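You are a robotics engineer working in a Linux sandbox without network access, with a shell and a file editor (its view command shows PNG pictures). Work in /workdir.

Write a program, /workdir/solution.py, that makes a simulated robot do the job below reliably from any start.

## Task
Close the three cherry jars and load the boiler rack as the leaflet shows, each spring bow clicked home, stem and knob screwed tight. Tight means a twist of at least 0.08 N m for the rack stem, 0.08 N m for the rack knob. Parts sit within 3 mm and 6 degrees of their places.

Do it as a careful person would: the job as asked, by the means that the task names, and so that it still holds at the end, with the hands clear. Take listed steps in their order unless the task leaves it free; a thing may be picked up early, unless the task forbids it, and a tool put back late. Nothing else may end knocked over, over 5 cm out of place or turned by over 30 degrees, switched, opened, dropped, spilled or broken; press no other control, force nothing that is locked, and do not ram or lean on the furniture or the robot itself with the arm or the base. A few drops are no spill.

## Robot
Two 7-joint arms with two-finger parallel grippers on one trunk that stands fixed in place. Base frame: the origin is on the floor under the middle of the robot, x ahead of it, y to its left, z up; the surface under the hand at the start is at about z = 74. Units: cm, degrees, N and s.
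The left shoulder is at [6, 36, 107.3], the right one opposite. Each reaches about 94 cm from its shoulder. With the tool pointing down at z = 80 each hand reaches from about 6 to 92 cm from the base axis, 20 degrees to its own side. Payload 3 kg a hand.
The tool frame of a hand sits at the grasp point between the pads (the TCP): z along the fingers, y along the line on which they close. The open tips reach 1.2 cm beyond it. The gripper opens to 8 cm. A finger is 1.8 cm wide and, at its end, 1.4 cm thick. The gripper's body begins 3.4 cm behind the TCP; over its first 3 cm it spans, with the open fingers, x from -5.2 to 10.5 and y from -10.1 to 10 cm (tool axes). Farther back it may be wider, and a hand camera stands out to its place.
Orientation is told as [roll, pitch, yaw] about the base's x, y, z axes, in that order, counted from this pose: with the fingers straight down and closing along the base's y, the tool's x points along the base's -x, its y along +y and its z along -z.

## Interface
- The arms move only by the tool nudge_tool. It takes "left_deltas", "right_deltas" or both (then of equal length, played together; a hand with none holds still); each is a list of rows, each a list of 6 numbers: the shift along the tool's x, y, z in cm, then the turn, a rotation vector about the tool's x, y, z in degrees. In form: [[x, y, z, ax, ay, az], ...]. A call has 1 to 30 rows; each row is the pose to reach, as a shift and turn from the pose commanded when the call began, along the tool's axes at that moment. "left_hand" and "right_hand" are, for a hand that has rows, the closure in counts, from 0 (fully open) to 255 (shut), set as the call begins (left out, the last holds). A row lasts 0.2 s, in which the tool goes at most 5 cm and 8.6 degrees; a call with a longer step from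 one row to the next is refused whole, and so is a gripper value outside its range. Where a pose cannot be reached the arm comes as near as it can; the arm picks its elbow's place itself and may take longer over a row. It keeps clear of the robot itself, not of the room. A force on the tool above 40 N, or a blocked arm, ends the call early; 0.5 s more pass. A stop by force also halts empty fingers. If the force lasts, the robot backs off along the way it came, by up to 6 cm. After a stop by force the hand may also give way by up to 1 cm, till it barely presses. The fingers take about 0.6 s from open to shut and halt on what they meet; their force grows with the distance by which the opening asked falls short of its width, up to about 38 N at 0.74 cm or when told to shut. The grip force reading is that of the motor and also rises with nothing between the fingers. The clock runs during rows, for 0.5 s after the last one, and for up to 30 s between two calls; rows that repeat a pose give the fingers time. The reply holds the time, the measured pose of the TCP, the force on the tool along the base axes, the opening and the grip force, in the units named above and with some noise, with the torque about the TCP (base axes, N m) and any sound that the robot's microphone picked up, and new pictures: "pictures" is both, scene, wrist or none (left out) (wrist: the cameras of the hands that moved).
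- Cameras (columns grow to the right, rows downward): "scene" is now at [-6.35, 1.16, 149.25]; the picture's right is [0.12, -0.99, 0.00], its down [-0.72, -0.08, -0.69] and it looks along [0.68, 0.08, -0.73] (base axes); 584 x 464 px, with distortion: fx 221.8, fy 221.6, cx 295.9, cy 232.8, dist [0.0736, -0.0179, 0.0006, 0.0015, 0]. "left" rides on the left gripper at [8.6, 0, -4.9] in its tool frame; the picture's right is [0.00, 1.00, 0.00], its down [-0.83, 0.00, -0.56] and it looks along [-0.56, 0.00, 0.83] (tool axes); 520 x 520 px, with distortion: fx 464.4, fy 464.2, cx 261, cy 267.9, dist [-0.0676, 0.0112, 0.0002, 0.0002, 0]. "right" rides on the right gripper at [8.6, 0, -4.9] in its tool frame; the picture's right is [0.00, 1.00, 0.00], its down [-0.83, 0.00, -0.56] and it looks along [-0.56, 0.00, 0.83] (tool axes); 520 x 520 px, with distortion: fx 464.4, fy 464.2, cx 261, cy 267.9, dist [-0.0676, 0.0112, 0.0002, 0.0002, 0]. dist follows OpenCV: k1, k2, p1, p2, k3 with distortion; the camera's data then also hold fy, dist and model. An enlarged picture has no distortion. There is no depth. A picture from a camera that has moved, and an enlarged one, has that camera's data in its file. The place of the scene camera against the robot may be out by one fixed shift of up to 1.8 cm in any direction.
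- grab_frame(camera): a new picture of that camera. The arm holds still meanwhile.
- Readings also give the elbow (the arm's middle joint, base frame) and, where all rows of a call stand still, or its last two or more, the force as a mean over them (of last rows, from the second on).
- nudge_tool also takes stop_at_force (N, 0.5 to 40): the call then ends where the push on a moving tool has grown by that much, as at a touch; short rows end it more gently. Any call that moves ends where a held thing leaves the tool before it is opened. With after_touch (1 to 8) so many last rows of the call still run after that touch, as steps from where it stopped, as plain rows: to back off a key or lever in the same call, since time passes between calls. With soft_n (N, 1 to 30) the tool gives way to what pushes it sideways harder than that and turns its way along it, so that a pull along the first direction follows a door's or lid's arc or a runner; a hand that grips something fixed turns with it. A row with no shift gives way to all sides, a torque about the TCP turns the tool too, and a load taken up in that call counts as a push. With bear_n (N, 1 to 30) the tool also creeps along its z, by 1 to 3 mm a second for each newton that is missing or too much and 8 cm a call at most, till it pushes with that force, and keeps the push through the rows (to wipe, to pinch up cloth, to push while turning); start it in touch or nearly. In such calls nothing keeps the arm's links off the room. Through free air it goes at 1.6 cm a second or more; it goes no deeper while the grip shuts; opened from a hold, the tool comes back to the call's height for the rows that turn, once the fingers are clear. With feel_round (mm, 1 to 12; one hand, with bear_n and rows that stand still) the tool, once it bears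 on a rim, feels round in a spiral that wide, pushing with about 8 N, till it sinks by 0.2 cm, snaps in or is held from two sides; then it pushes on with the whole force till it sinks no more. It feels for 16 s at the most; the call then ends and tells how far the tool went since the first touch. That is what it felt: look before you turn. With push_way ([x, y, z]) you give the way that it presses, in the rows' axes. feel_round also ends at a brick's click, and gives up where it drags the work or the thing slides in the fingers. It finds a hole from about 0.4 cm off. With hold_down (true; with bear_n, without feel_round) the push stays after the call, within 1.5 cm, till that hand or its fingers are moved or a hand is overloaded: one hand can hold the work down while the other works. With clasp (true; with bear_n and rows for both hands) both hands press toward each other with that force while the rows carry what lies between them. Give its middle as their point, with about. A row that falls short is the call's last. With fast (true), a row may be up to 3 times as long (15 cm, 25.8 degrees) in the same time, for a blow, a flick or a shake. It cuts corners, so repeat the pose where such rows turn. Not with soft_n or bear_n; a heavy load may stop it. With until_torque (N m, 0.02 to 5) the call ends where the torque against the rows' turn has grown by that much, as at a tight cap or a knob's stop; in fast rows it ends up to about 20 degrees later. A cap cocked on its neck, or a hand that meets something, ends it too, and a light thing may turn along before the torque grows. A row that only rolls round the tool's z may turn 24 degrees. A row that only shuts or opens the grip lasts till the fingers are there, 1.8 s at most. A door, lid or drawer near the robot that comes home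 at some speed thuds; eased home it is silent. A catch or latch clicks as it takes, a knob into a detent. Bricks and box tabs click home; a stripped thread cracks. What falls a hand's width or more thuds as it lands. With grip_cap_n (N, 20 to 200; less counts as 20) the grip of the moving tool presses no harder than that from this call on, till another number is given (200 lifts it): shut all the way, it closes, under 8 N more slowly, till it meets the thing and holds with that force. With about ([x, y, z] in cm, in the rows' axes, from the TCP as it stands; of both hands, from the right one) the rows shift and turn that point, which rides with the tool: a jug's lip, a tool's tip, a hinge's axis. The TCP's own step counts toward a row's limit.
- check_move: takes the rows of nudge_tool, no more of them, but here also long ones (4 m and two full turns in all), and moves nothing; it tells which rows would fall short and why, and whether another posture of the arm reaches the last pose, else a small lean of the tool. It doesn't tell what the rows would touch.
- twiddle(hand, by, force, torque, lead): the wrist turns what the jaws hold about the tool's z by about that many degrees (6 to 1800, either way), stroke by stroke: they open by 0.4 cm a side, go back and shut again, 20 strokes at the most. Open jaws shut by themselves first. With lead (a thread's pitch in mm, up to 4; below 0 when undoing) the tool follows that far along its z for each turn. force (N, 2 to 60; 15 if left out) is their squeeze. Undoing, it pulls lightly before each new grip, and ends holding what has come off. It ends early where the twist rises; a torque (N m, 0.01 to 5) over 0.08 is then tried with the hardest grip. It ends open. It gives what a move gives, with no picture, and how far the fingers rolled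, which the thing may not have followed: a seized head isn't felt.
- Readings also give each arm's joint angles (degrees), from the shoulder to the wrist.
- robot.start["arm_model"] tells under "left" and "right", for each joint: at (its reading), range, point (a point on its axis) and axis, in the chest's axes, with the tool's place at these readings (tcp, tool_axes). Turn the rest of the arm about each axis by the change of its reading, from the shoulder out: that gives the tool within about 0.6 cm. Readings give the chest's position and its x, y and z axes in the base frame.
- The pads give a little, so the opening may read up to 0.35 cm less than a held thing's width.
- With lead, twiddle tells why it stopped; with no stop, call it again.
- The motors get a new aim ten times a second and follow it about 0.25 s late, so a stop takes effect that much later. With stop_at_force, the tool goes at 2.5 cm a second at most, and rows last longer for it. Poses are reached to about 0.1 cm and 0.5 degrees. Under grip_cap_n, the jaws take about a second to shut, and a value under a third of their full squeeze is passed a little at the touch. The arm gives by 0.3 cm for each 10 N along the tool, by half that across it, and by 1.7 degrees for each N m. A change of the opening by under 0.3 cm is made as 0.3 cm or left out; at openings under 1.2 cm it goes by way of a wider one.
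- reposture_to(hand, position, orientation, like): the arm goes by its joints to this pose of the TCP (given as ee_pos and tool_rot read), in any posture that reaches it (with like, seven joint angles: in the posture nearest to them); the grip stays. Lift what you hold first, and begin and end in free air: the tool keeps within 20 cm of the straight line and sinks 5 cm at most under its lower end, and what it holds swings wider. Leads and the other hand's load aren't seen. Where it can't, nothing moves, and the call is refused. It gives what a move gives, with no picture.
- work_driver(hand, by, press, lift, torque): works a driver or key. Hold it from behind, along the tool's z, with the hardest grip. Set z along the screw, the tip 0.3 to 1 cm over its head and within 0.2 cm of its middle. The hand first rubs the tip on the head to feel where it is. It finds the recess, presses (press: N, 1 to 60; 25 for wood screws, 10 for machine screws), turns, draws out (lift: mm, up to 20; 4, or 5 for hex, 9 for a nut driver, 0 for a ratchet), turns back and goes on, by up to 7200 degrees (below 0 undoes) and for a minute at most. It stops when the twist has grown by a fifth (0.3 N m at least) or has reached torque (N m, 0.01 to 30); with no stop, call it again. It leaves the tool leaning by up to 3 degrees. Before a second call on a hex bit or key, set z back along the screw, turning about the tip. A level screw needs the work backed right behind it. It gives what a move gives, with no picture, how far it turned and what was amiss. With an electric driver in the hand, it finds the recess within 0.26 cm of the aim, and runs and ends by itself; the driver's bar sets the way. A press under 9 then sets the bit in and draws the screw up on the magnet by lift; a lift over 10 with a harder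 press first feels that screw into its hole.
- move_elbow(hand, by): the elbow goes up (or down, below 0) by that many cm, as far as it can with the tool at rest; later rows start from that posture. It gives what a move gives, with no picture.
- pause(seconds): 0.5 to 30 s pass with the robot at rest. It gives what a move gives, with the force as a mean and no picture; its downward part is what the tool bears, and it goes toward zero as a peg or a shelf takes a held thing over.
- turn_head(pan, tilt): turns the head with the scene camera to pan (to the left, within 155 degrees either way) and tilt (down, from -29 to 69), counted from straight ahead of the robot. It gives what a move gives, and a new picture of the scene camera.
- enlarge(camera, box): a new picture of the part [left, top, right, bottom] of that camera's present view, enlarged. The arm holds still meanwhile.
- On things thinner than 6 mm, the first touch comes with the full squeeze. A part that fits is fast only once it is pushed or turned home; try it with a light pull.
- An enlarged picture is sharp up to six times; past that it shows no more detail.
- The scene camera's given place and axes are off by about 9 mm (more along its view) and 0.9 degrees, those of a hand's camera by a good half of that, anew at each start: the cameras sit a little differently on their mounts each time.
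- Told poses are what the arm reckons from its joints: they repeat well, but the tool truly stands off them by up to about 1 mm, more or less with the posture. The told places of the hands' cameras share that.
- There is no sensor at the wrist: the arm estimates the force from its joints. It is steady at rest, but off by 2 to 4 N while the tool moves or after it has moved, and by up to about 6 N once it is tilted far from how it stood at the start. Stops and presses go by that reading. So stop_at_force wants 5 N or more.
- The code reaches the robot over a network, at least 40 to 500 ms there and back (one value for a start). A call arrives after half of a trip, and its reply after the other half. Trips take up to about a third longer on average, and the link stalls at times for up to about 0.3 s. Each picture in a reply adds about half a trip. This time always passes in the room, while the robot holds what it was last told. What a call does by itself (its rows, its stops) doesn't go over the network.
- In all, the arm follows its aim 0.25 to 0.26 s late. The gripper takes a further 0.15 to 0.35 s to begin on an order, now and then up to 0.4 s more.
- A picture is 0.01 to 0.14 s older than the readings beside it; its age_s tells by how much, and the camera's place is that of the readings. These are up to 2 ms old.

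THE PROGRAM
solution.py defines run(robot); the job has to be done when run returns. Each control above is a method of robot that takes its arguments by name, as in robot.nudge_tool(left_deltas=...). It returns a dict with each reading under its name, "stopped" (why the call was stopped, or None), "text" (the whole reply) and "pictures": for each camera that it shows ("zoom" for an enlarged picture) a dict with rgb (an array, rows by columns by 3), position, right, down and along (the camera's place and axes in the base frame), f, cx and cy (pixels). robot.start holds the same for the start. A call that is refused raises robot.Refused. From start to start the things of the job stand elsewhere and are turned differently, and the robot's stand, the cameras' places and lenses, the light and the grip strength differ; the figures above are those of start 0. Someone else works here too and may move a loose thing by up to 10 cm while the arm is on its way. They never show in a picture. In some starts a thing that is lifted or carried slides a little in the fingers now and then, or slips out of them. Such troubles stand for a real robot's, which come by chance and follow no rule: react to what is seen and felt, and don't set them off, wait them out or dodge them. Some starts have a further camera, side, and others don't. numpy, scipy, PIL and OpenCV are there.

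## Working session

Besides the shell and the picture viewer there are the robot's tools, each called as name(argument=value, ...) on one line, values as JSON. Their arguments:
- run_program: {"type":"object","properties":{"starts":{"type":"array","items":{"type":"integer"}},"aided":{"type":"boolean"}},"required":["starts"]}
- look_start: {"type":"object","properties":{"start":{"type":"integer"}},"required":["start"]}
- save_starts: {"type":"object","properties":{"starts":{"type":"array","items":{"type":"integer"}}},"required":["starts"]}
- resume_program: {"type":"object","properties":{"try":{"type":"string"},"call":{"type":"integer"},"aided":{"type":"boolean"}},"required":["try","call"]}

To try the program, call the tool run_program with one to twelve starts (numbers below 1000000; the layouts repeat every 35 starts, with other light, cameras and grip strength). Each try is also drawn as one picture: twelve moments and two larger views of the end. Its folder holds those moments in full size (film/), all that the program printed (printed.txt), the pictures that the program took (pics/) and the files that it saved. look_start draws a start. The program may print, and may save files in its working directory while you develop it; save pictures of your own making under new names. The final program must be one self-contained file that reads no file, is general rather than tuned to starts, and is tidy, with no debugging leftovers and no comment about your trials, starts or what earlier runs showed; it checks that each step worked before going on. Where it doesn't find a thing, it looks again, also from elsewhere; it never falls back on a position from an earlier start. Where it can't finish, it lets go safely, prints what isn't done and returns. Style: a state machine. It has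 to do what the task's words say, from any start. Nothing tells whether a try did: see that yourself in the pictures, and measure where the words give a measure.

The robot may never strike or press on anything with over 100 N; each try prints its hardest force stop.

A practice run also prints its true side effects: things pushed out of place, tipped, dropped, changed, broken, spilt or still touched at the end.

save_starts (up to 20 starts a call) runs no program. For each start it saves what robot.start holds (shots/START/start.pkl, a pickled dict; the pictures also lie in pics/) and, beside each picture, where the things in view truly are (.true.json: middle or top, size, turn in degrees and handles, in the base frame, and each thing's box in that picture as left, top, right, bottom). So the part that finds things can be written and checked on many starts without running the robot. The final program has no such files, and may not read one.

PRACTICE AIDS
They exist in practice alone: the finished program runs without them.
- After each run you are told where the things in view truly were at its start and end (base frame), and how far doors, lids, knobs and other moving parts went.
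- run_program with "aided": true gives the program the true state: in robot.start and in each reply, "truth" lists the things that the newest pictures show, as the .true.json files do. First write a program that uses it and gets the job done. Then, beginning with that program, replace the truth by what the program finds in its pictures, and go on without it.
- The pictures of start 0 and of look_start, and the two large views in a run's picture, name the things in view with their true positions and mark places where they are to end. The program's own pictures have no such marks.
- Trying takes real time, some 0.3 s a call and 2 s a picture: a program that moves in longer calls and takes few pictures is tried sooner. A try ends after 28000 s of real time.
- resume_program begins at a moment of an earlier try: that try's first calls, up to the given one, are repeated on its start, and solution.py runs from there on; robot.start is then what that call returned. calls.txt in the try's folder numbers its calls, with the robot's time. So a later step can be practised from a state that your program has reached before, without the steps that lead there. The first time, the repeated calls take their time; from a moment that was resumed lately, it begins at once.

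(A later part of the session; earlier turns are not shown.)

```bash
cd /workdir; cat dev/src/p2w* dev/src/p4*
```

```text
# ------------------------------------------------------------------------------------------------
# Finding a part that may lie any way up
# ------------------------------------------------------------------------------------------------

NEAR_EDGE, FAR_EDGE = 28, 94  # the x between which a part is on the table and within reach


def rests(shape, others, spot, reach):
    """Poses about a spot in which a part could rest on the table or on (shape, pose) pairs."""
    cell, count = 0.4, int((reach + 9) / 0.4)
    heights = np.full((2 * count + 1, 2 * count + 1), TABLE_Z, np.float32)
    points = np.vstack([place(pose, other.skin) for other, pose in others])
    cells = np.round((points[:, :2] - spot[:2]) / cell).astype(int) + count
    inside = (np.abs(cells - count) <= count).all(1)
    np.maximum.at(heights, tuple(cells[inside].T), points[inside, 2])
    heights = cv2.morphologyEx(heights, cv2.MORPH_CLOSE, np.ones((3, 3)))

    def index(offsets):
        return np.round(offsets[..., :2] / cell).astype(int) @ [len(heights), 1]

    offsets = grid(*[np.arange(-reach, reach + 0.1, 2 * cell)] * 2)
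    ahead = spot[0] + offsets[:, 0]
    offsets = offsets[(norm(offsets, axis=1) <= reach) & (ahead > NEAR_EDGE) & (ahead < FAR_EDGE)]
    step, spins = (15, np.arange(0, 180, 15)) if shape is BOW else (9, [0])
    turns = (move(az=np.arange(0, 360, step)[:, None, None])
             @ move(ax=np.arange(0, 181, step)[:, None]) @ move(az=spins) @ move(*-shape.centre))
    beneath = index(offsets + count * cell)
    levels = np.reshape([(heights.take(beneath + index(hull)[:, None]) - hull[:, 2:]).max(0)
                         for hull in place(turns, shape.hull).reshape(-1, len(shape.hull), 3)
                         .astype(np.float32)], (*turns.shape[:3], -1))
    # A part rests where no small tipping would let it sink any lower.
    stable = levels <= minimum_filter(levels, (1, 3, 3, 1), mode=["nearest"] * 2 + ["wrap"] * 2)
    stable[:, [0, -1], 1:] = False
    *turn, offset = np.nonzero(stable)
    poses = turns[tuple(turn)]
    poses[:, :3, 3] += np.column_stack([spot[:2] + offsets[offset], levels[stable]])
    return poses


def likeness(view, shape, poses, slack):
    """How well a view shows a shape at each of many poses, to within about `slack` cm."""
    sigma, scores = round(slack * view.focal / 30, 1), np.zeros(len(poses))
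    eyes = np.einsum("nij,ni->nj", poses[:, :3, :3], origin(view.camera - poses)) - shape.centre
    aspects = cKDTree(ASPECTS).query(unit(eyes))[1]
    for aspect in np.unique(aspects):
        seen, alike = Sight(view, *shape.aspect(aspect)), np.flatnonzero(aspects == aspect)
        for some in np.array_split(alike, len(alike) // 9000 + 1):
            pixels, normals = trace(seen, poses[some])
            edges = response(view.sample(view.soft_edges(sigma), pixels), normals).mean(1)
            colour = colour_match(view, shape.spots, poses[some], sigma / 1.5)
            scores[some] = (edges + 0.08) * (0.5 + colour)
    return scores


def likeliest(views, shape, poses, flips):
    """The few poses that best match the views, bred in ever smaller steps from those given."""
    random = np.random.default_rng(0)
    scale = np.repeat([0.7, np.degrees(1 / np.abs(shape.skin - shape.centre).max())], 3)
    for slack, count in ((0.4, 400), (0.3, 200), (0.2, 100), (0.14, 50), (0.1, 25), (0.07, 8)):
        sunk = TABLE_Z - (poses[:, 2, :3] @ shape.hull.T).min(1) - poses[:, 2, 3]
        scores = np.mean([likeness(view, shape, poses, slack) for view in views], axis=0)
        best = poses[np.argsort(0.1 * (sunk - slack).clip(0) - scores)[:60 * count]]
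        kinds = np.column_stack([place(best, shape.centre)[:, 0], 1.5 * best[:, :3, 2]]) // 1
        best = best[np.sort(np.unique(kinds, axis=0, return_index=True)[1])[:count]]
        steps = random.normal(0, slack, (12000 // count, len(best), 6)) * scale
        steps[0] = 0
        steps[1::5, :, 5] = random.uniform(-180, 180, steps[1::5].shape[:2])
        turns = motion(steps)
        turns[3::7] = turns[3::7] @ move(ax=180 * flips)
        poses = (best @ move(*shape.centre) @ turns @ move(*-shape.centre)).reshape(-1, 4, 4)
    return best


def fit_all(views, shape, pose, screens, tilt):
    """Refine a pose from several views, tipping it by up to about `tilt`."""
    pivot = move(*place(pose, shape.centre)[0])
    sights = [seen for seen in (sight(view, shape, pose, screens) for view in views)
              if len(seen.points) > 15]
    if not sights:
        return Fit(pose, 0, 0, 0)
    values, support = adjust(sights, lambda values: pivot @ motion(values) @ inv(pivot),
                             np.array([1, 1, 1, tilt, tilt, 15]), np.zeros(6))
    pose = pivot @ motion(values) @ inv(pivot) @ pose
    colour = np.mean([colour_match(seen.view, shape.spots, pose[None]) for seen in sights])
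    return Fit(pose, support, colour, sum(seen.share for seen in sights) / len(views))


def levelled(shape, pose):
    """A pose, tipped about the shape's centre until its most upright axis is quite upright."""
    axis = pose[:3, np.abs(pose[2, :3]).argmax()]
    turn = unit(np.cross(axis * axis[2], UP)) * np.degrees(np.arccos(min(abs(axis[2]), 1)))
    pivot = move(*place(pose, shape.centre)[0])
    return pivot @ move(0, 0, 0, *turn) @ inv(pivot) @ pose


def tidied(shape, pose):
    """Of the poses in which a shape looks the same, the one with its z and y most nearly up."""
    if shape is RING:
        return pose if pose[2, 2] > 0 else pose @ move(z=0.25, ax=180)
    spin, period = np.degrees(np.arctan2(-pose[2, 0], pose[2, 1])), shape.period or 1
    return pose @ move(az=period * round(spin / period))


def find_stray(views, shape, known, spot, reach, seats, homes):
    """The pose of a part that rests about a spot or in a place made for it, and how clear it is.

    It goes by what the known (shape, pose) pairs leave unexplained in the views.
    """
    bare = [view.without(known, shape) for view in views]
    poses = list(likeliest(bare, shape, rests(shape, known, spot, reach), flips=True))
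    about = move(*grid(*[np.arange(-1.2, 1.3, 0.6)] * 2, [0, 0.6]).T)[:, None]
    for places in filter(None, (seats, homes)):
        poses += list(likeliest(bare, shape, (about @ places).reshape(-1, 4, 4), flips=False))
    # The odds favour a flat rest on the table, and a seat, where a part shows little: a lid hardly.
    trials = [(1.7 if any(norm((pose - seat)[:, 2:]) < 1.5 and (pose - seat)[2, 3] > -0.6
                          for seat in seats) else 1, fit_all(bare, shape, pose, known, 15))
              for pose in poses]
    trials += [(1.1, fit_all(bare, shape, pose, known, 0))
               for pose in [levelled(shape, found.pose) for _, found in trials]
               if abs(place(pose, shape.skin)[:, 2].min() - TABLE_Z) < 0.3]
    trials += [(2.8, fit_all(bare, shape, seat, known, 0)) for seat in seats if shape is LID]

    def merit(odds, found):
        points = place(found.pose, shape.skin)
        buried = max(other.contains(place(inv(at), points)).mean() for other, at in known) > 0.25
        return 0 if buried else odds * found.support * (0.5 + found.colour) * min(2 * found.share, 1)

    odds, found = max(trials, key=lambda trial: merit(*trial))
    return tidied(shape, fit_all(views, shape, found.pose, known, 2).pose), merit(odds, found)


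# ------------------------------------------------------------------------------------------------
# What stands where, and the room that it leaves for the hands
# ------------------------------------------------------------------------------------------------

Sought = namedtuple("Sought", "count support colour rests")
ON_TABLE = move(z=TABLE_Z)
# What to look for and in which order, how clear a find has to be, and how each thing rests.
SOUGHT = {
    LEAFLET: Sought(1, 0.33, 0.5, [ON_TABLE]),
    BOWL: Sought(1, 0.36, 0.5, [ON_TABLE]),
    RACK: Sought(1, 0.42, 0.7, [ON_TABLE]),
    THERMOMETER: Sought(1, 0.45, 0.15, [ON_TABLE @ PEGS[1]]),
    KNOB: Sought(1, 0.62, 0.4, [ON_TABLE @ PEGS[1]]),
    HOLDER: Sought(1, 0.3, 0, []),
    STEM: Sought(1, 0.35, 0, []),
    JAR: Sought(3, 0.42, 0.2, [ON_TABLE]),
    RING: Sought(3, 0.5, 0.55, [ON_TABLE @ RING_STANDS[1]]),
    TRAY: Sought(1, 0.3, 0, []),
    LID: Sought(3, 0.5, 0.45, [ON_TABLE @ LID_STANDS[1]]),
    STAND: Sought(1, 0.45, 0.45, [ON_TABLE]),
    BOW: Sought(3, 0.48, 0.3, [ON_TABLE @ move(z=0.6, ax=90)]),
}
NEAR = [0.15, 0.15, 0.1, 1.5, 1.5, 1.5]


class Thing:
    """A shape at a pose that is known to within `doubt`; it moves along with its carrier."""

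    def __init__(self, shape, pose, doubt):
        self.shape, self.doubt = shape, doubt
        self.reviewed = self.done = False
        self.carrier, self.local = None, pose

    @property
    def pose(self):
        return self.carrier.pose @ self.local if self.carrier else self.local

    @pose.setter
    def pose(self, pose):
        self.local = inv(self.carrier.pose) @ pose if self.carrier else pose

    def attach(self, carrier):
        pose, self.carrier = self.pose, carrier
        self.pose = pose

    def in_hand(self):
        return isinstance(self.carrier, Arm)

    def middle(self):
        return place(self.pose, (self.shape.low + self.shape.high) / 2)[0]

    def points(self):
        return place(self.pose, self.shape.skin)


def box_gaps(points, low, high):
    """How far points lie outside a box; below 0 inside it."""
    beyond = np.maximum(low - points, points - high)
    return norm(beyond.clip(0), axis=-1) + np.minimum(beyond.max(-1), 0)


def hand_gaps(points, opening):
    """How far points, in the tool's frame, lie outside the hand and its wrist."""
    mirrored = np.column_stack([points[:, 0], np.abs(points[:, 1]), points[:, 2]])
    boxes = [box_gaps(mirrored, *box) for box in (*FINGER_BOXES + [0, opening / 2, 0], *HAND_BOXES)]
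    wrist = np.hypot((norm(points[:, :2], axis=1) - WRIST_RADIUS).clip(0),
                     (points[:, 2] - WRIST_START).clip(0))
    return np.min([*boxes, wrist], axis=0)


def crowding(gaps):
    """The cost of coming this close to something. The hand is rounder than its boxes."""
    costs = (1.2 / np.maximum(gaps, 0.15) - 0.48).clip(0) + 40 * (0.15 - gaps).clip(0)
    return np.where(gaps < -0.5, np.inf, costs)


class World:
    def __init__(self, things=()):
        self.things = list(things)

    def all(self, shape):
        return [thing for thing in self.things if thing.shape is shape]

    def missing(self, shape):
        return SOUGHT[shape].count - len(self.all(shape))

    def screens(self, behind=None):
        return [(thing.shape, thing.pose) for thing in self.things if thing is not behind]

    def held_by(self, arm):
        return next((thing for thing in self.things if thing.carrier is arm), None)

    # Finding things

    def hints(self, shape):
        """Where a shape may be, going by the things that belong with it."""
        loose = {kind: [thing.pose for thing in self.all(kind) if not thing.carrier]
                 for kind in SOUGHT}
        if shape is HOLDER:
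            ways = [(knob, origin(other - knob)) for knob in loose[KNOB]
                    for other in loose[THERMOMETER] if apart(knob, other) < 9]
            return [move(*origin(knob), az=np.degrees(np.arctan2(way[1], way[0]))) @ inv(PEGS[1])
                    for knob, way in ways]
        if shape is TRAY and len(loose[RING]) == 3:
            return [min(loose[RING], key=lambda ring: apart(ring, np.mean(loose[RING], axis=0)))
                    @ inv(RING_STANDS[1])]
        fixture, places = {STEM: (HOLDER, PEGS[:1]), KNOB: (HOLDER, PEGS[1:2]),
                           THERMOMETER: (HOLDER, PEGS[2:]), RING: (TRAY, RING_STANDS),
                           LID: (TRAY, LID_STANDS), BOW: (STAND, SADDLES)}.get(shape, (RACK, []))
        return [pose @ local for pose in loose[fixture] for local in places]

    def overlaps(self, shape, pose):
        """Whether a shape would take up the room of a thing that is known already."""
        others = [thing.points() for thing in self.things if thing.shape not in (TRAY, HOLDER)]
        if not others or shape in (TRAY, HOLDER):
            return False
        gaps = cKDTree(np.vstack(others)).query(place(pose, shape.skin), distance_upper_bound=1)[0]
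        return np.mean(gaps < 0.6) > 0.2

    def discover(self, view, low, high, doubt):
        """Add the missing things that a view shows between two corners."""
        for shape, sought in SOUGHT.items():
            if not self.missing(shape):
                continue
            fits = [fit(view, shape, hint, [2, 2, 0, 0, 0, 12], self.screens())
                    for hint in self.hints(shape)]
            if shape is BOW:  # its colours are those of a bow on the bare table
                fits = [found._replace(colour=1) for found in fits]
            for rest in sought.rests:
                fits += find(view, shape, rest, low, high, self.screens(), self.missing(shape) + 3)
            for found in sorted(fits, key=lambda found: -found.support * found.colour ** 0.5):
                if (self.missing(shape) and found.support > sought.support and found.share > 0.4
                        and found.colour >= sought.colour and not self.overlaps(shape, found.pose)):
                    self.things.append(Thing(shape, found.pose, doubt))

    def share(self, view, thing):
        """How much of a thing a view should show."""
        return sight(view, thing.shape, thing.pose, self.screens(thing)).share

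    def measure(self, view, thing, spans, pivot=None):
        """Move a thing to where a view shows it, and say whether it does.

        A thing that is known well stays about where it is, unless it clearly fits better elsewhere.
        """
        screens = self.screens(thing)
        found = fit(view, thing.shape, thing.pose, spans, screens, pivot)
        if thing.doubt < 0.2:
            near = fit(view, thing.shape, thing.pose, np.minimum(spans, NEAR), screens, pivot)
            found = near if near.support > 0.85 * found.support else found
        if found.support < 0.75 * SOUGHT[thing.shape].support or found.share < 0.05:
            return False
        thing.pose = found.pose
        return True

    def refresh(self, view):
        """Measure the things in doubt that are well in view."""
        for thing in self.things:
            share = 0.25 if thing.shape is LEAFLET else 0.6
            if (thing.doubt > 0.2 and sight(view, thing.shape, thing.pose).share > share
                    and self.share(view, thing) > 0.2
                    and self.measure(view, thing, [thing.doubt + 1] * 2 + [0, 0, 0, 10])):
                thing.doubt = 0.1
                thing.done = thing.done and norm(origin(thing.local)[:2]) < 0.4

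    def unsettle(self, point):
        """Put in doubt the things near a point that lie loose."""
        for thing in self.things:
            above = [other for other in self.things if other.done and other.carrier is thing.carrier
                     and other.pose[2, 3] > thing.pose[2, 3]]
            loose = not thing.done or (thing.shape in (RING, LID) and not above)
            if loose and not thing.in_hand() and norm((thing.middle() - point)[:2]) < 20:
                thing.doubt, thing.reviewed = max(thing.doubt, 0.5), False

    # Keeping clear of them

    def gaps(self, arm, tools, opening, part=None, at=None):
        """How near the arm comes to anything at each tool pose.

        The hand works on `part`, at the pose `at`; what lies right below that is not in the way.
        """
        others = [thing for thing in self.things if thing is not part and thing.carrier is not arm]
        points = np.vstack([thing.points() for thing in others] + [[0, 0, -99]])
        doubts = np.hstack([np.full(len(thing.shape.skin), thing.doubt) for thing in others] + [0])
        if part and at[2, 3] > TABLE_Z + 1 and lean(at) < 8:
            beside = norm(points[:, :2] - origin(at)[:2], axis=1) > min(part.shape.radius, 2.9) + 0.15
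            beside |= points[:, 2] > place(at, part.shape.skin)[:, 2].max()
            points, doubts = points[beside], doubts[beside]
        load = None if part else self.held_by(arm)
        corners = np.vstack([grid(*box.T) for box in HAND_BOXES])
        tips = grid([-0.9, 0.9], [-opening / 2 - 1.4, opening / 2 + 1.4], [1.2])
        posture, gaps = arm.posture(tools), []
        for tool, wrist, forearm in zip(tools, posture.wrist, posture.forearm):
            body, tip = (place(tool, each)[:, 2].min() for each in (corners, tips))
            floor = min(body, tip, *(place(tool @ load.local, load.shape.hull)[:, 2] if load else ()))
            near = (points[:, 2] + doubts > floor - 3) & (norm(points - origin(tool), axis=1) < 40)
            local = place(inv(tool), points[near])
            each = [hand_gaps(local, opening)]
            each += [norm(points[near] - wrist + back * forearm, axis=1) - 8 for back in (0, 12)]
            if load:
                each.append(box_gaps(place(inv(load.local), local), load.shape.low, load.shape.high))
            gaps.append(min((np.min(each, axis=0) - doubts[near]).min(initial=9), body - TABLE_Z,
                            9 if tip > TABLE_Z - 0.3 else -1))
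        return np.array(gaps)

    def effort(self, arm, tools, opening, part=None, at=None):
        """The cost of holding the tool at each pose: inf where it is out of reach or of room."""
        flat = tools.reshape(-1, 4, 4)
        costs = np.maximum(arm.strain(flat), arm.strain(move(z=5) @ flat))
        costs[flat[:, 2, 2] > -0.4] = np.inf
        fine = np.isfinite(costs)
        costs[fine] += crowding(self.gaps(arm, flat[fine], opening, part, at))
        return costs.reshape(tools.shape[:-2])

    def hidden(self, points, eyes, behind=None):
        """The share of the points that is hidden from each eye."""
        starts, ends = np.tile(points, (len(eyes), 1)), np.repeat(eyes, len(points), axis=0)
        hidden = np.zeros(len(starts), bool)
        for shape, pose in self.screens(behind):
            hidden |= shape.hides(place(inv(pose), starts), place(inv(pose), ends))
        return hidden.reshape(-1, len(points)).mean(1)
```

```bash
cd /workdir; cat dev/src/p0* dev/src/p3*
```

```text
"""Close three cherry jars and load the boiler rack with a two-armed robot.

Lengths are in cm, angles in degrees, and poses are 4x4 matrices in the base frame. Things are
found by fitting the edges of their solid models to the pictures; `Job` is the state machine.
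"""
from collections import namedtuple
from functools import cache
from itertools import chain, product

import cv2
import numpy as np
from numpy.linalg import inv, norm
from scipy.ndimage import minimum_filter
from scipy.optimize import least_squares, linear_sum_assignment
from scipy.spatial import cKDTree
from scipy.spatial.transform import Rotation


class Snag(Exception):
    """A step did not work out as planned."""


# ------------------------------------------------------------------------------------------------
# Poses. All helpers also take stacks of values.
# ------------------------------------------------------------------------------------------------

def motion(steps):
    """The pose for a shift and a rotation vector, [x, y, z, ax, ay, az]."""
    steps = np.asarray(steps, float)
    flat = steps.reshape(-1, 6)
    poses = np.tile(np.eye(4), (len(flat), 1, 1))
    poses[:, :3, :3] = Rotation.from_rotvec(flat[:, 3:], degrees=True).as_matrix()
    poses[:, :3, 3] = flat[:, :3]
    return poses.reshape(steps.shape[:-1] + (4, 4))


def steps_of(poses):
    """The inverse of `motion`."""
    turns = Rotation.from_matrix(poses[..., :3, :3].reshape(-1, 3, 3)).as_rotvec(degrees=True)
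    return np.concatenate([origin(poses), turns.reshape(poses.shape[:-2] + (3,))], -1)


def move(x=0, y=0, z=0, ax=0, ay=0, az=0):
    return motion(np.stack(np.broadcast_arrays(x, y, z, ax, ay, az), -1))


def origin(poses):
    return poses[..., :3, 3]


def heading(poses):
    return np.degrees(np.arctan2(poses[..., 1, 0], poses[..., 0, 0]))


def lean(poses):
    """The angle between a pose's z and the vertical."""
    return np.degrees(np.arccos(np.minimum(np.abs(poses[..., 2, 2]), 1)))


def rotate(poses, vectors):
    return vectors @ np.swapaxes(poses[..., :3, :3], -1, -2)


def place(poses, points):
    """Points (n, 3), given in the frame of each pose, in the base frame."""
    return rotate(poses, np.atleast_2d(points)) + origin(poses)[..., None, :]


def apart(a, b):
    """The level distance between two poses."""
    return norm(origin(a - b)[..., :2], axis=-1)


def dot(a, b):
    return np.einsum("...i,...i", a, b)


def unit(vectors):
    return vectors / (norm(vectors, axis=-1, keepdims=True) + 1e-12)


def wrap(angle):
    return (angle + 180) % 360 - 180


def grid(*axes):
    """All combinations of the values on the axes, one to a row."""
    return np.stack(np.meshgrid(*axes, indexing="ij"), -1).reshape(-1, len(axes))


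UP = np.array([0.0, 0.0, 1.0])
DOWN = move(ay=180)  # the tool with its fingers straight down
TABLE_Z = 74.0


# ------------------------------------------------------------------------------------------------
# Arms
# ------------------------------------------------------------------------------------------------

FLANGE, WRIST_OFFSET, UPPER_ARM, FOREARM, FOREARM_KINK = 21.07, 8.8, 32.7, 39.3, 12.1
NEAREST, FARTHEST = 26.0, 71.3  # from the shoulder to the wrist
ROLL_SPAN = 152.0               # of the last joint, either way from its middle
PARK_JOINTS = [-30, -27, -24, 133, -11, 73, 10]
Posture = namedtuple("Posture", "span roll bend wrist forearm elbow")


class Arm:
    """One arm: where it is, what it can reach, and its moves."""

    def __init__(self, robot, name):
        self.robot, self.name = robot, name
        self.side = 1 if name == "left" else -1
        model = robot.start["arm_model"][name]
        self.shoulder = np.add(robot.start["chest position"], model["point"][0])
        self.mid_roll = self.side * np.mean(model["range"][6])
        self.park = move(*self.shoulder) @ move(az=58 * self.side) @ move(42, 0, 7) @ DOWN
        self.read(robot.start)
        self.aim = self.pose
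        picture = robot.start["pictures"][name]
        self.mount = inv(self.pose) @ camera_pose(picture)
        self.frame = [0, 0, *picture["rgb"].shape[1::-1]]
        self.camera_error = np.eye(4)
        self.emptied = False  # whether something has slipped out since the jaws were last set

    def read(self, reply):
        self.reply = reply
        self.pose = move(*reply[self.name + "_ee_pos"])
        turn = Rotation.from_euler("xyz", reply[self.name + "_tool_rot"], degrees=True)
        self.pose[:3, :3] = turn.as_matrix() @ DOWN[:3, :3]
        self.width = reply[self.name + "_width"]
        self.joints = np.array(reply[self.name + "_joint angles"])
        self.roll = self.side * self.joints[6]

    def look(self):
        picture = self.robot.enlarge(camera=self.name, box=self.frame)["pictures"]["zoom"]
        self.pose = camera_pose(picture) @ inv(self.mount)
        view = View.of(picture, self.camera_error)
        view.screens = self.fingers()
        return view

    def fingers(self):
        return [(FINGER, self.pose @ move(az=turn) @ move(y=self.width / 2)) for turn in (0, 180)]

    def parked(self):
        return norm(origin(self.pose - self.park)) < 3

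    # What the arm can reach

    def posture(self, tools):
        """The arm's posture, elbow up, at these tool poses."""
        along = tools[..., :3, 2]
        flange = origin(tools) - FLANGE * along
        reach = flange - self.shoulder
        depth = dot(reach, along)
        span = np.hypot(depth, norm(reach - depth[..., None] * along, axis=-1) - WRIST_OFFSET)
        cosine = (FOREARM ** 2 + span ** 2 - UPPER_ARM ** 2) / (2 * FOREARM * span)
        dip, forearm = np.arccos(np.clip(cosine, -1, 1))[..., None], reach
        for _ in range(4):
            outward = unit(forearm - dot(forearm, along)[..., None] * along)
            wrist = flange - WRIST_OFFSET * outward
            line = unit(wrist - self.shoulder)
            from_elbow, forearm = (np.cos(angle) * line - np.sin(angle) * unit(UP - line[..., 2:] * line)
                                   for angle in (dip, dip + np.radians(FOREARM_KINK)))
        roll = np.degrees(np.arctan2(-dot(outward, tools[..., :3, 1]),
                                     -dot(outward, tools[..., :3, 0])))
        bend = np.degrees(np.arccos(dot(forearm, along)))
        return Posture(span, wrap(roll - self.mid_roll), bend, wrist, forearm,
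                       wrist - FOREARM * from_elbow)

    def strain(self, tools):
        """How near the arm is to a limit at these poses: 0 is at ease, inf is out of reach."""
        posture = self.posture(tools)
        slack = np.stack([(FARTHEST - posture.span) / 3, (posture.span - NEAREST) / 6,
                          (ROLL_SPAN - np.abs(posture.roll)) / 20, (posture.bend - 20) / 18,
                          (norm(posture.wrist - self.shoulder * [1, -1, 1], axis=-1) - 30) / 6])
        costs = (np.clip(1 - slack, 0, 1) ** 2).sum(0) + (posture.span - 50).clip(0) / 40
        return np.where(slack.min(0) < 0, np.inf, costs)

    # Paths

    def polar(self, tool, roll):
        """A pose as radius, bearing and height about the shoulder, lean (2) and twist."""
        x, y, z = origin(tool) - self.shoulder
        bearing = np.degrees(np.arctan2(y, x))
        local = move(az=-bearing) @ tool
        swing = unit(np.cross(-UP, local[:3, 2])) * np.degrees(np.arccos(-local[2, 2].clip(-1, 1)))
        twist = heading(move(0, 0, 0, *-swing) @ local @ DOWN)
        return np.array([np.hypot(x, y), bearing, z, *swing[:2], roll + wrap(twist - roll)])

    def from_polar(self, values):
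        radius, bearing, z, lean_x, lean_y, twist = values.T
        return (move(*self.shoulder, az=bearing) @ move(radius, 0, z, lean_x, lean_y)
                @ move(az=twist) @ DOWN)

    def route(self, goal, height):
        """Three runs of poses: up to a height, round the shoulder, and down to the goal."""
        first = self.polar(self.aim, self.roll)
        last = self.polar(goal, self.mid_roll + self.posture(goal).roll)
        corners = np.array([first, first, last, last])
        corners[1:3, 2] = np.maximum(corners[1:3, 2], height - self.shoulder[2])
        counts = norm(np.diff(corners, axis=0) * [1, 1.2, 1, .5, .5, .5], axis=1).astype(int) + 1
        values = np.vstack([np.linspace(a, b, count + 1)[1:]
                            for a, b, count in zip(corners, corners[1:], counts)])
        for _ in range(3):
            span = self.posture(self.from_polar(values[:-1])).span
            values[:-1, 0] -= span - np.clip(span, NEAREST - 1, FARTHEST + 0.2)
        return np.split(self.from_polar(values), np.cumsum(counts)[:2])

    def lifted(self, rise):
        """The pose that much higher up, or as far up as the arm reaches."""
        poses = move(z=np.linspace(0, min(rise, max(self.park[2, 3] - self.aim[2, 3], 0)), 8)) @ self.aim
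        return poses[np.argmax(np.append(self.posture(poses[1:]).span, np.inf) > FARTHEST)]

    def line(self, goal):
        """Poses along the straight line to the goal."""
        whole = steps_of(inv(self.aim) @ goal)
        count = int(norm(whole * [5, 5, 5, 1, 1, 1])) + 1
        return self.aim @ motion(np.linspace(0, 1, count + 1)[1:, None] * whole)

    # Moves

    def send(self, poses, **options):
        """One call through these poses. Returns whether it ended at a touch that was asked for."""
        rows = steps_of(inv(self.aim) @ poses).tolist()
        self.read(self.robot.nudge_tool(**{self.name + "_deltas": rows}, **options))
        stopped = self.reply["stopped"] or ""
        short = any("out of reach" in key for key in self.reply)
        self.emptied |= "left the tool" in stopped
        if stopped or short or "bear_n" in options:
            self.aim = self.pose
        else:
            # Rows count from the commanded pose, which the readings give only roughly.
            slack = np.repeat([0.08, 0.3], 3)
            off = 0.7 * steps_of(inv(self.pose) @ poses[-1])
            self.aim = self.pose @ motion(off.clip(-slack, slack))
        if short:
            raise Snag(f"the {self.name} arm fell short")
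        if stopped and "as was asked" not in stopped:
            raise Snag(stopped)
        return bool(stopped)

    def follow(self, path, pace=4.3, **options):
        """Go along a path at up to `pace` cm a row, starting and ending gently."""
        steps = steps_of(inv(np.concatenate([[self.aim], path[:-1]])) @ path)
        costs = np.maximum(norm(steps[:, :3], axis=1) / pace, norm(steps[:, 3:], axis=1) / 6.8)
        total, picks, spent = costs.sum(), [], 0.0
        for index, (done, cost) in enumerate(zip(np.cumsum(costs), costs)):
            allowed = min(1.0, 0.45 + 0.5 * min(done, total - done))
            if spent and spent + cost > allowed:
                picks.append(index - 1)
                spent = 0.0
            spent += cost
        rows = path[picks + [-1, -1]]
        while len(rows):
            turned = norm(steps_of(inv(self.aim) @ rows[:30])[:, 3:], axis=1)
            count = int(np.argmax(np.append(turned, np.inf) > 110))
            if self.send(rows[:count], **options):
                return True
            rows = rows[count:]
        return False

    def slide(self, goal, **options):
        return self.follow(self.line(goal), **options)

    def grip(self, opening):
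        counts = int(np.clip(round(255 * (1 - opening / 8)), 0, 255))
        self.emptied = False
        self.send(np.array([self.aim] * 3), **{self.name + "_hand": counts})

    def raise_elbow(self):
        """Bring the arm back to the posture that `posture` reckons with."""
        sag = self.posture(self.pose).elbow[2] - self.reply[self.name + "_elbow"][2]
        if sag > 3:
            self.read(self.robot.move_elbow(hand=self.name, by=float(sag)))
            self.aim = self.pose

    def unwind(self):
        """Go to the parking place by the joints, from high up, which undoes a twisted posture."""
        turn = Rotation.from_matrix((self.park @ DOWN)[:3, :3]).as_euler("xyz", degrees=True)
        self.read(self.robot.reposture_to(hand=self.name, position=origin(self.park).tolist(),
                                          orientation=turn.tolist(), like=PARK_JOINTS))
        self.aim = self.pose

    def twiddle(self, **options):
        self.read(self.robot.twiddle(hand=self.name, **options))
        self.aim = self.pose
        return self.reply["stopped"] or ""
```

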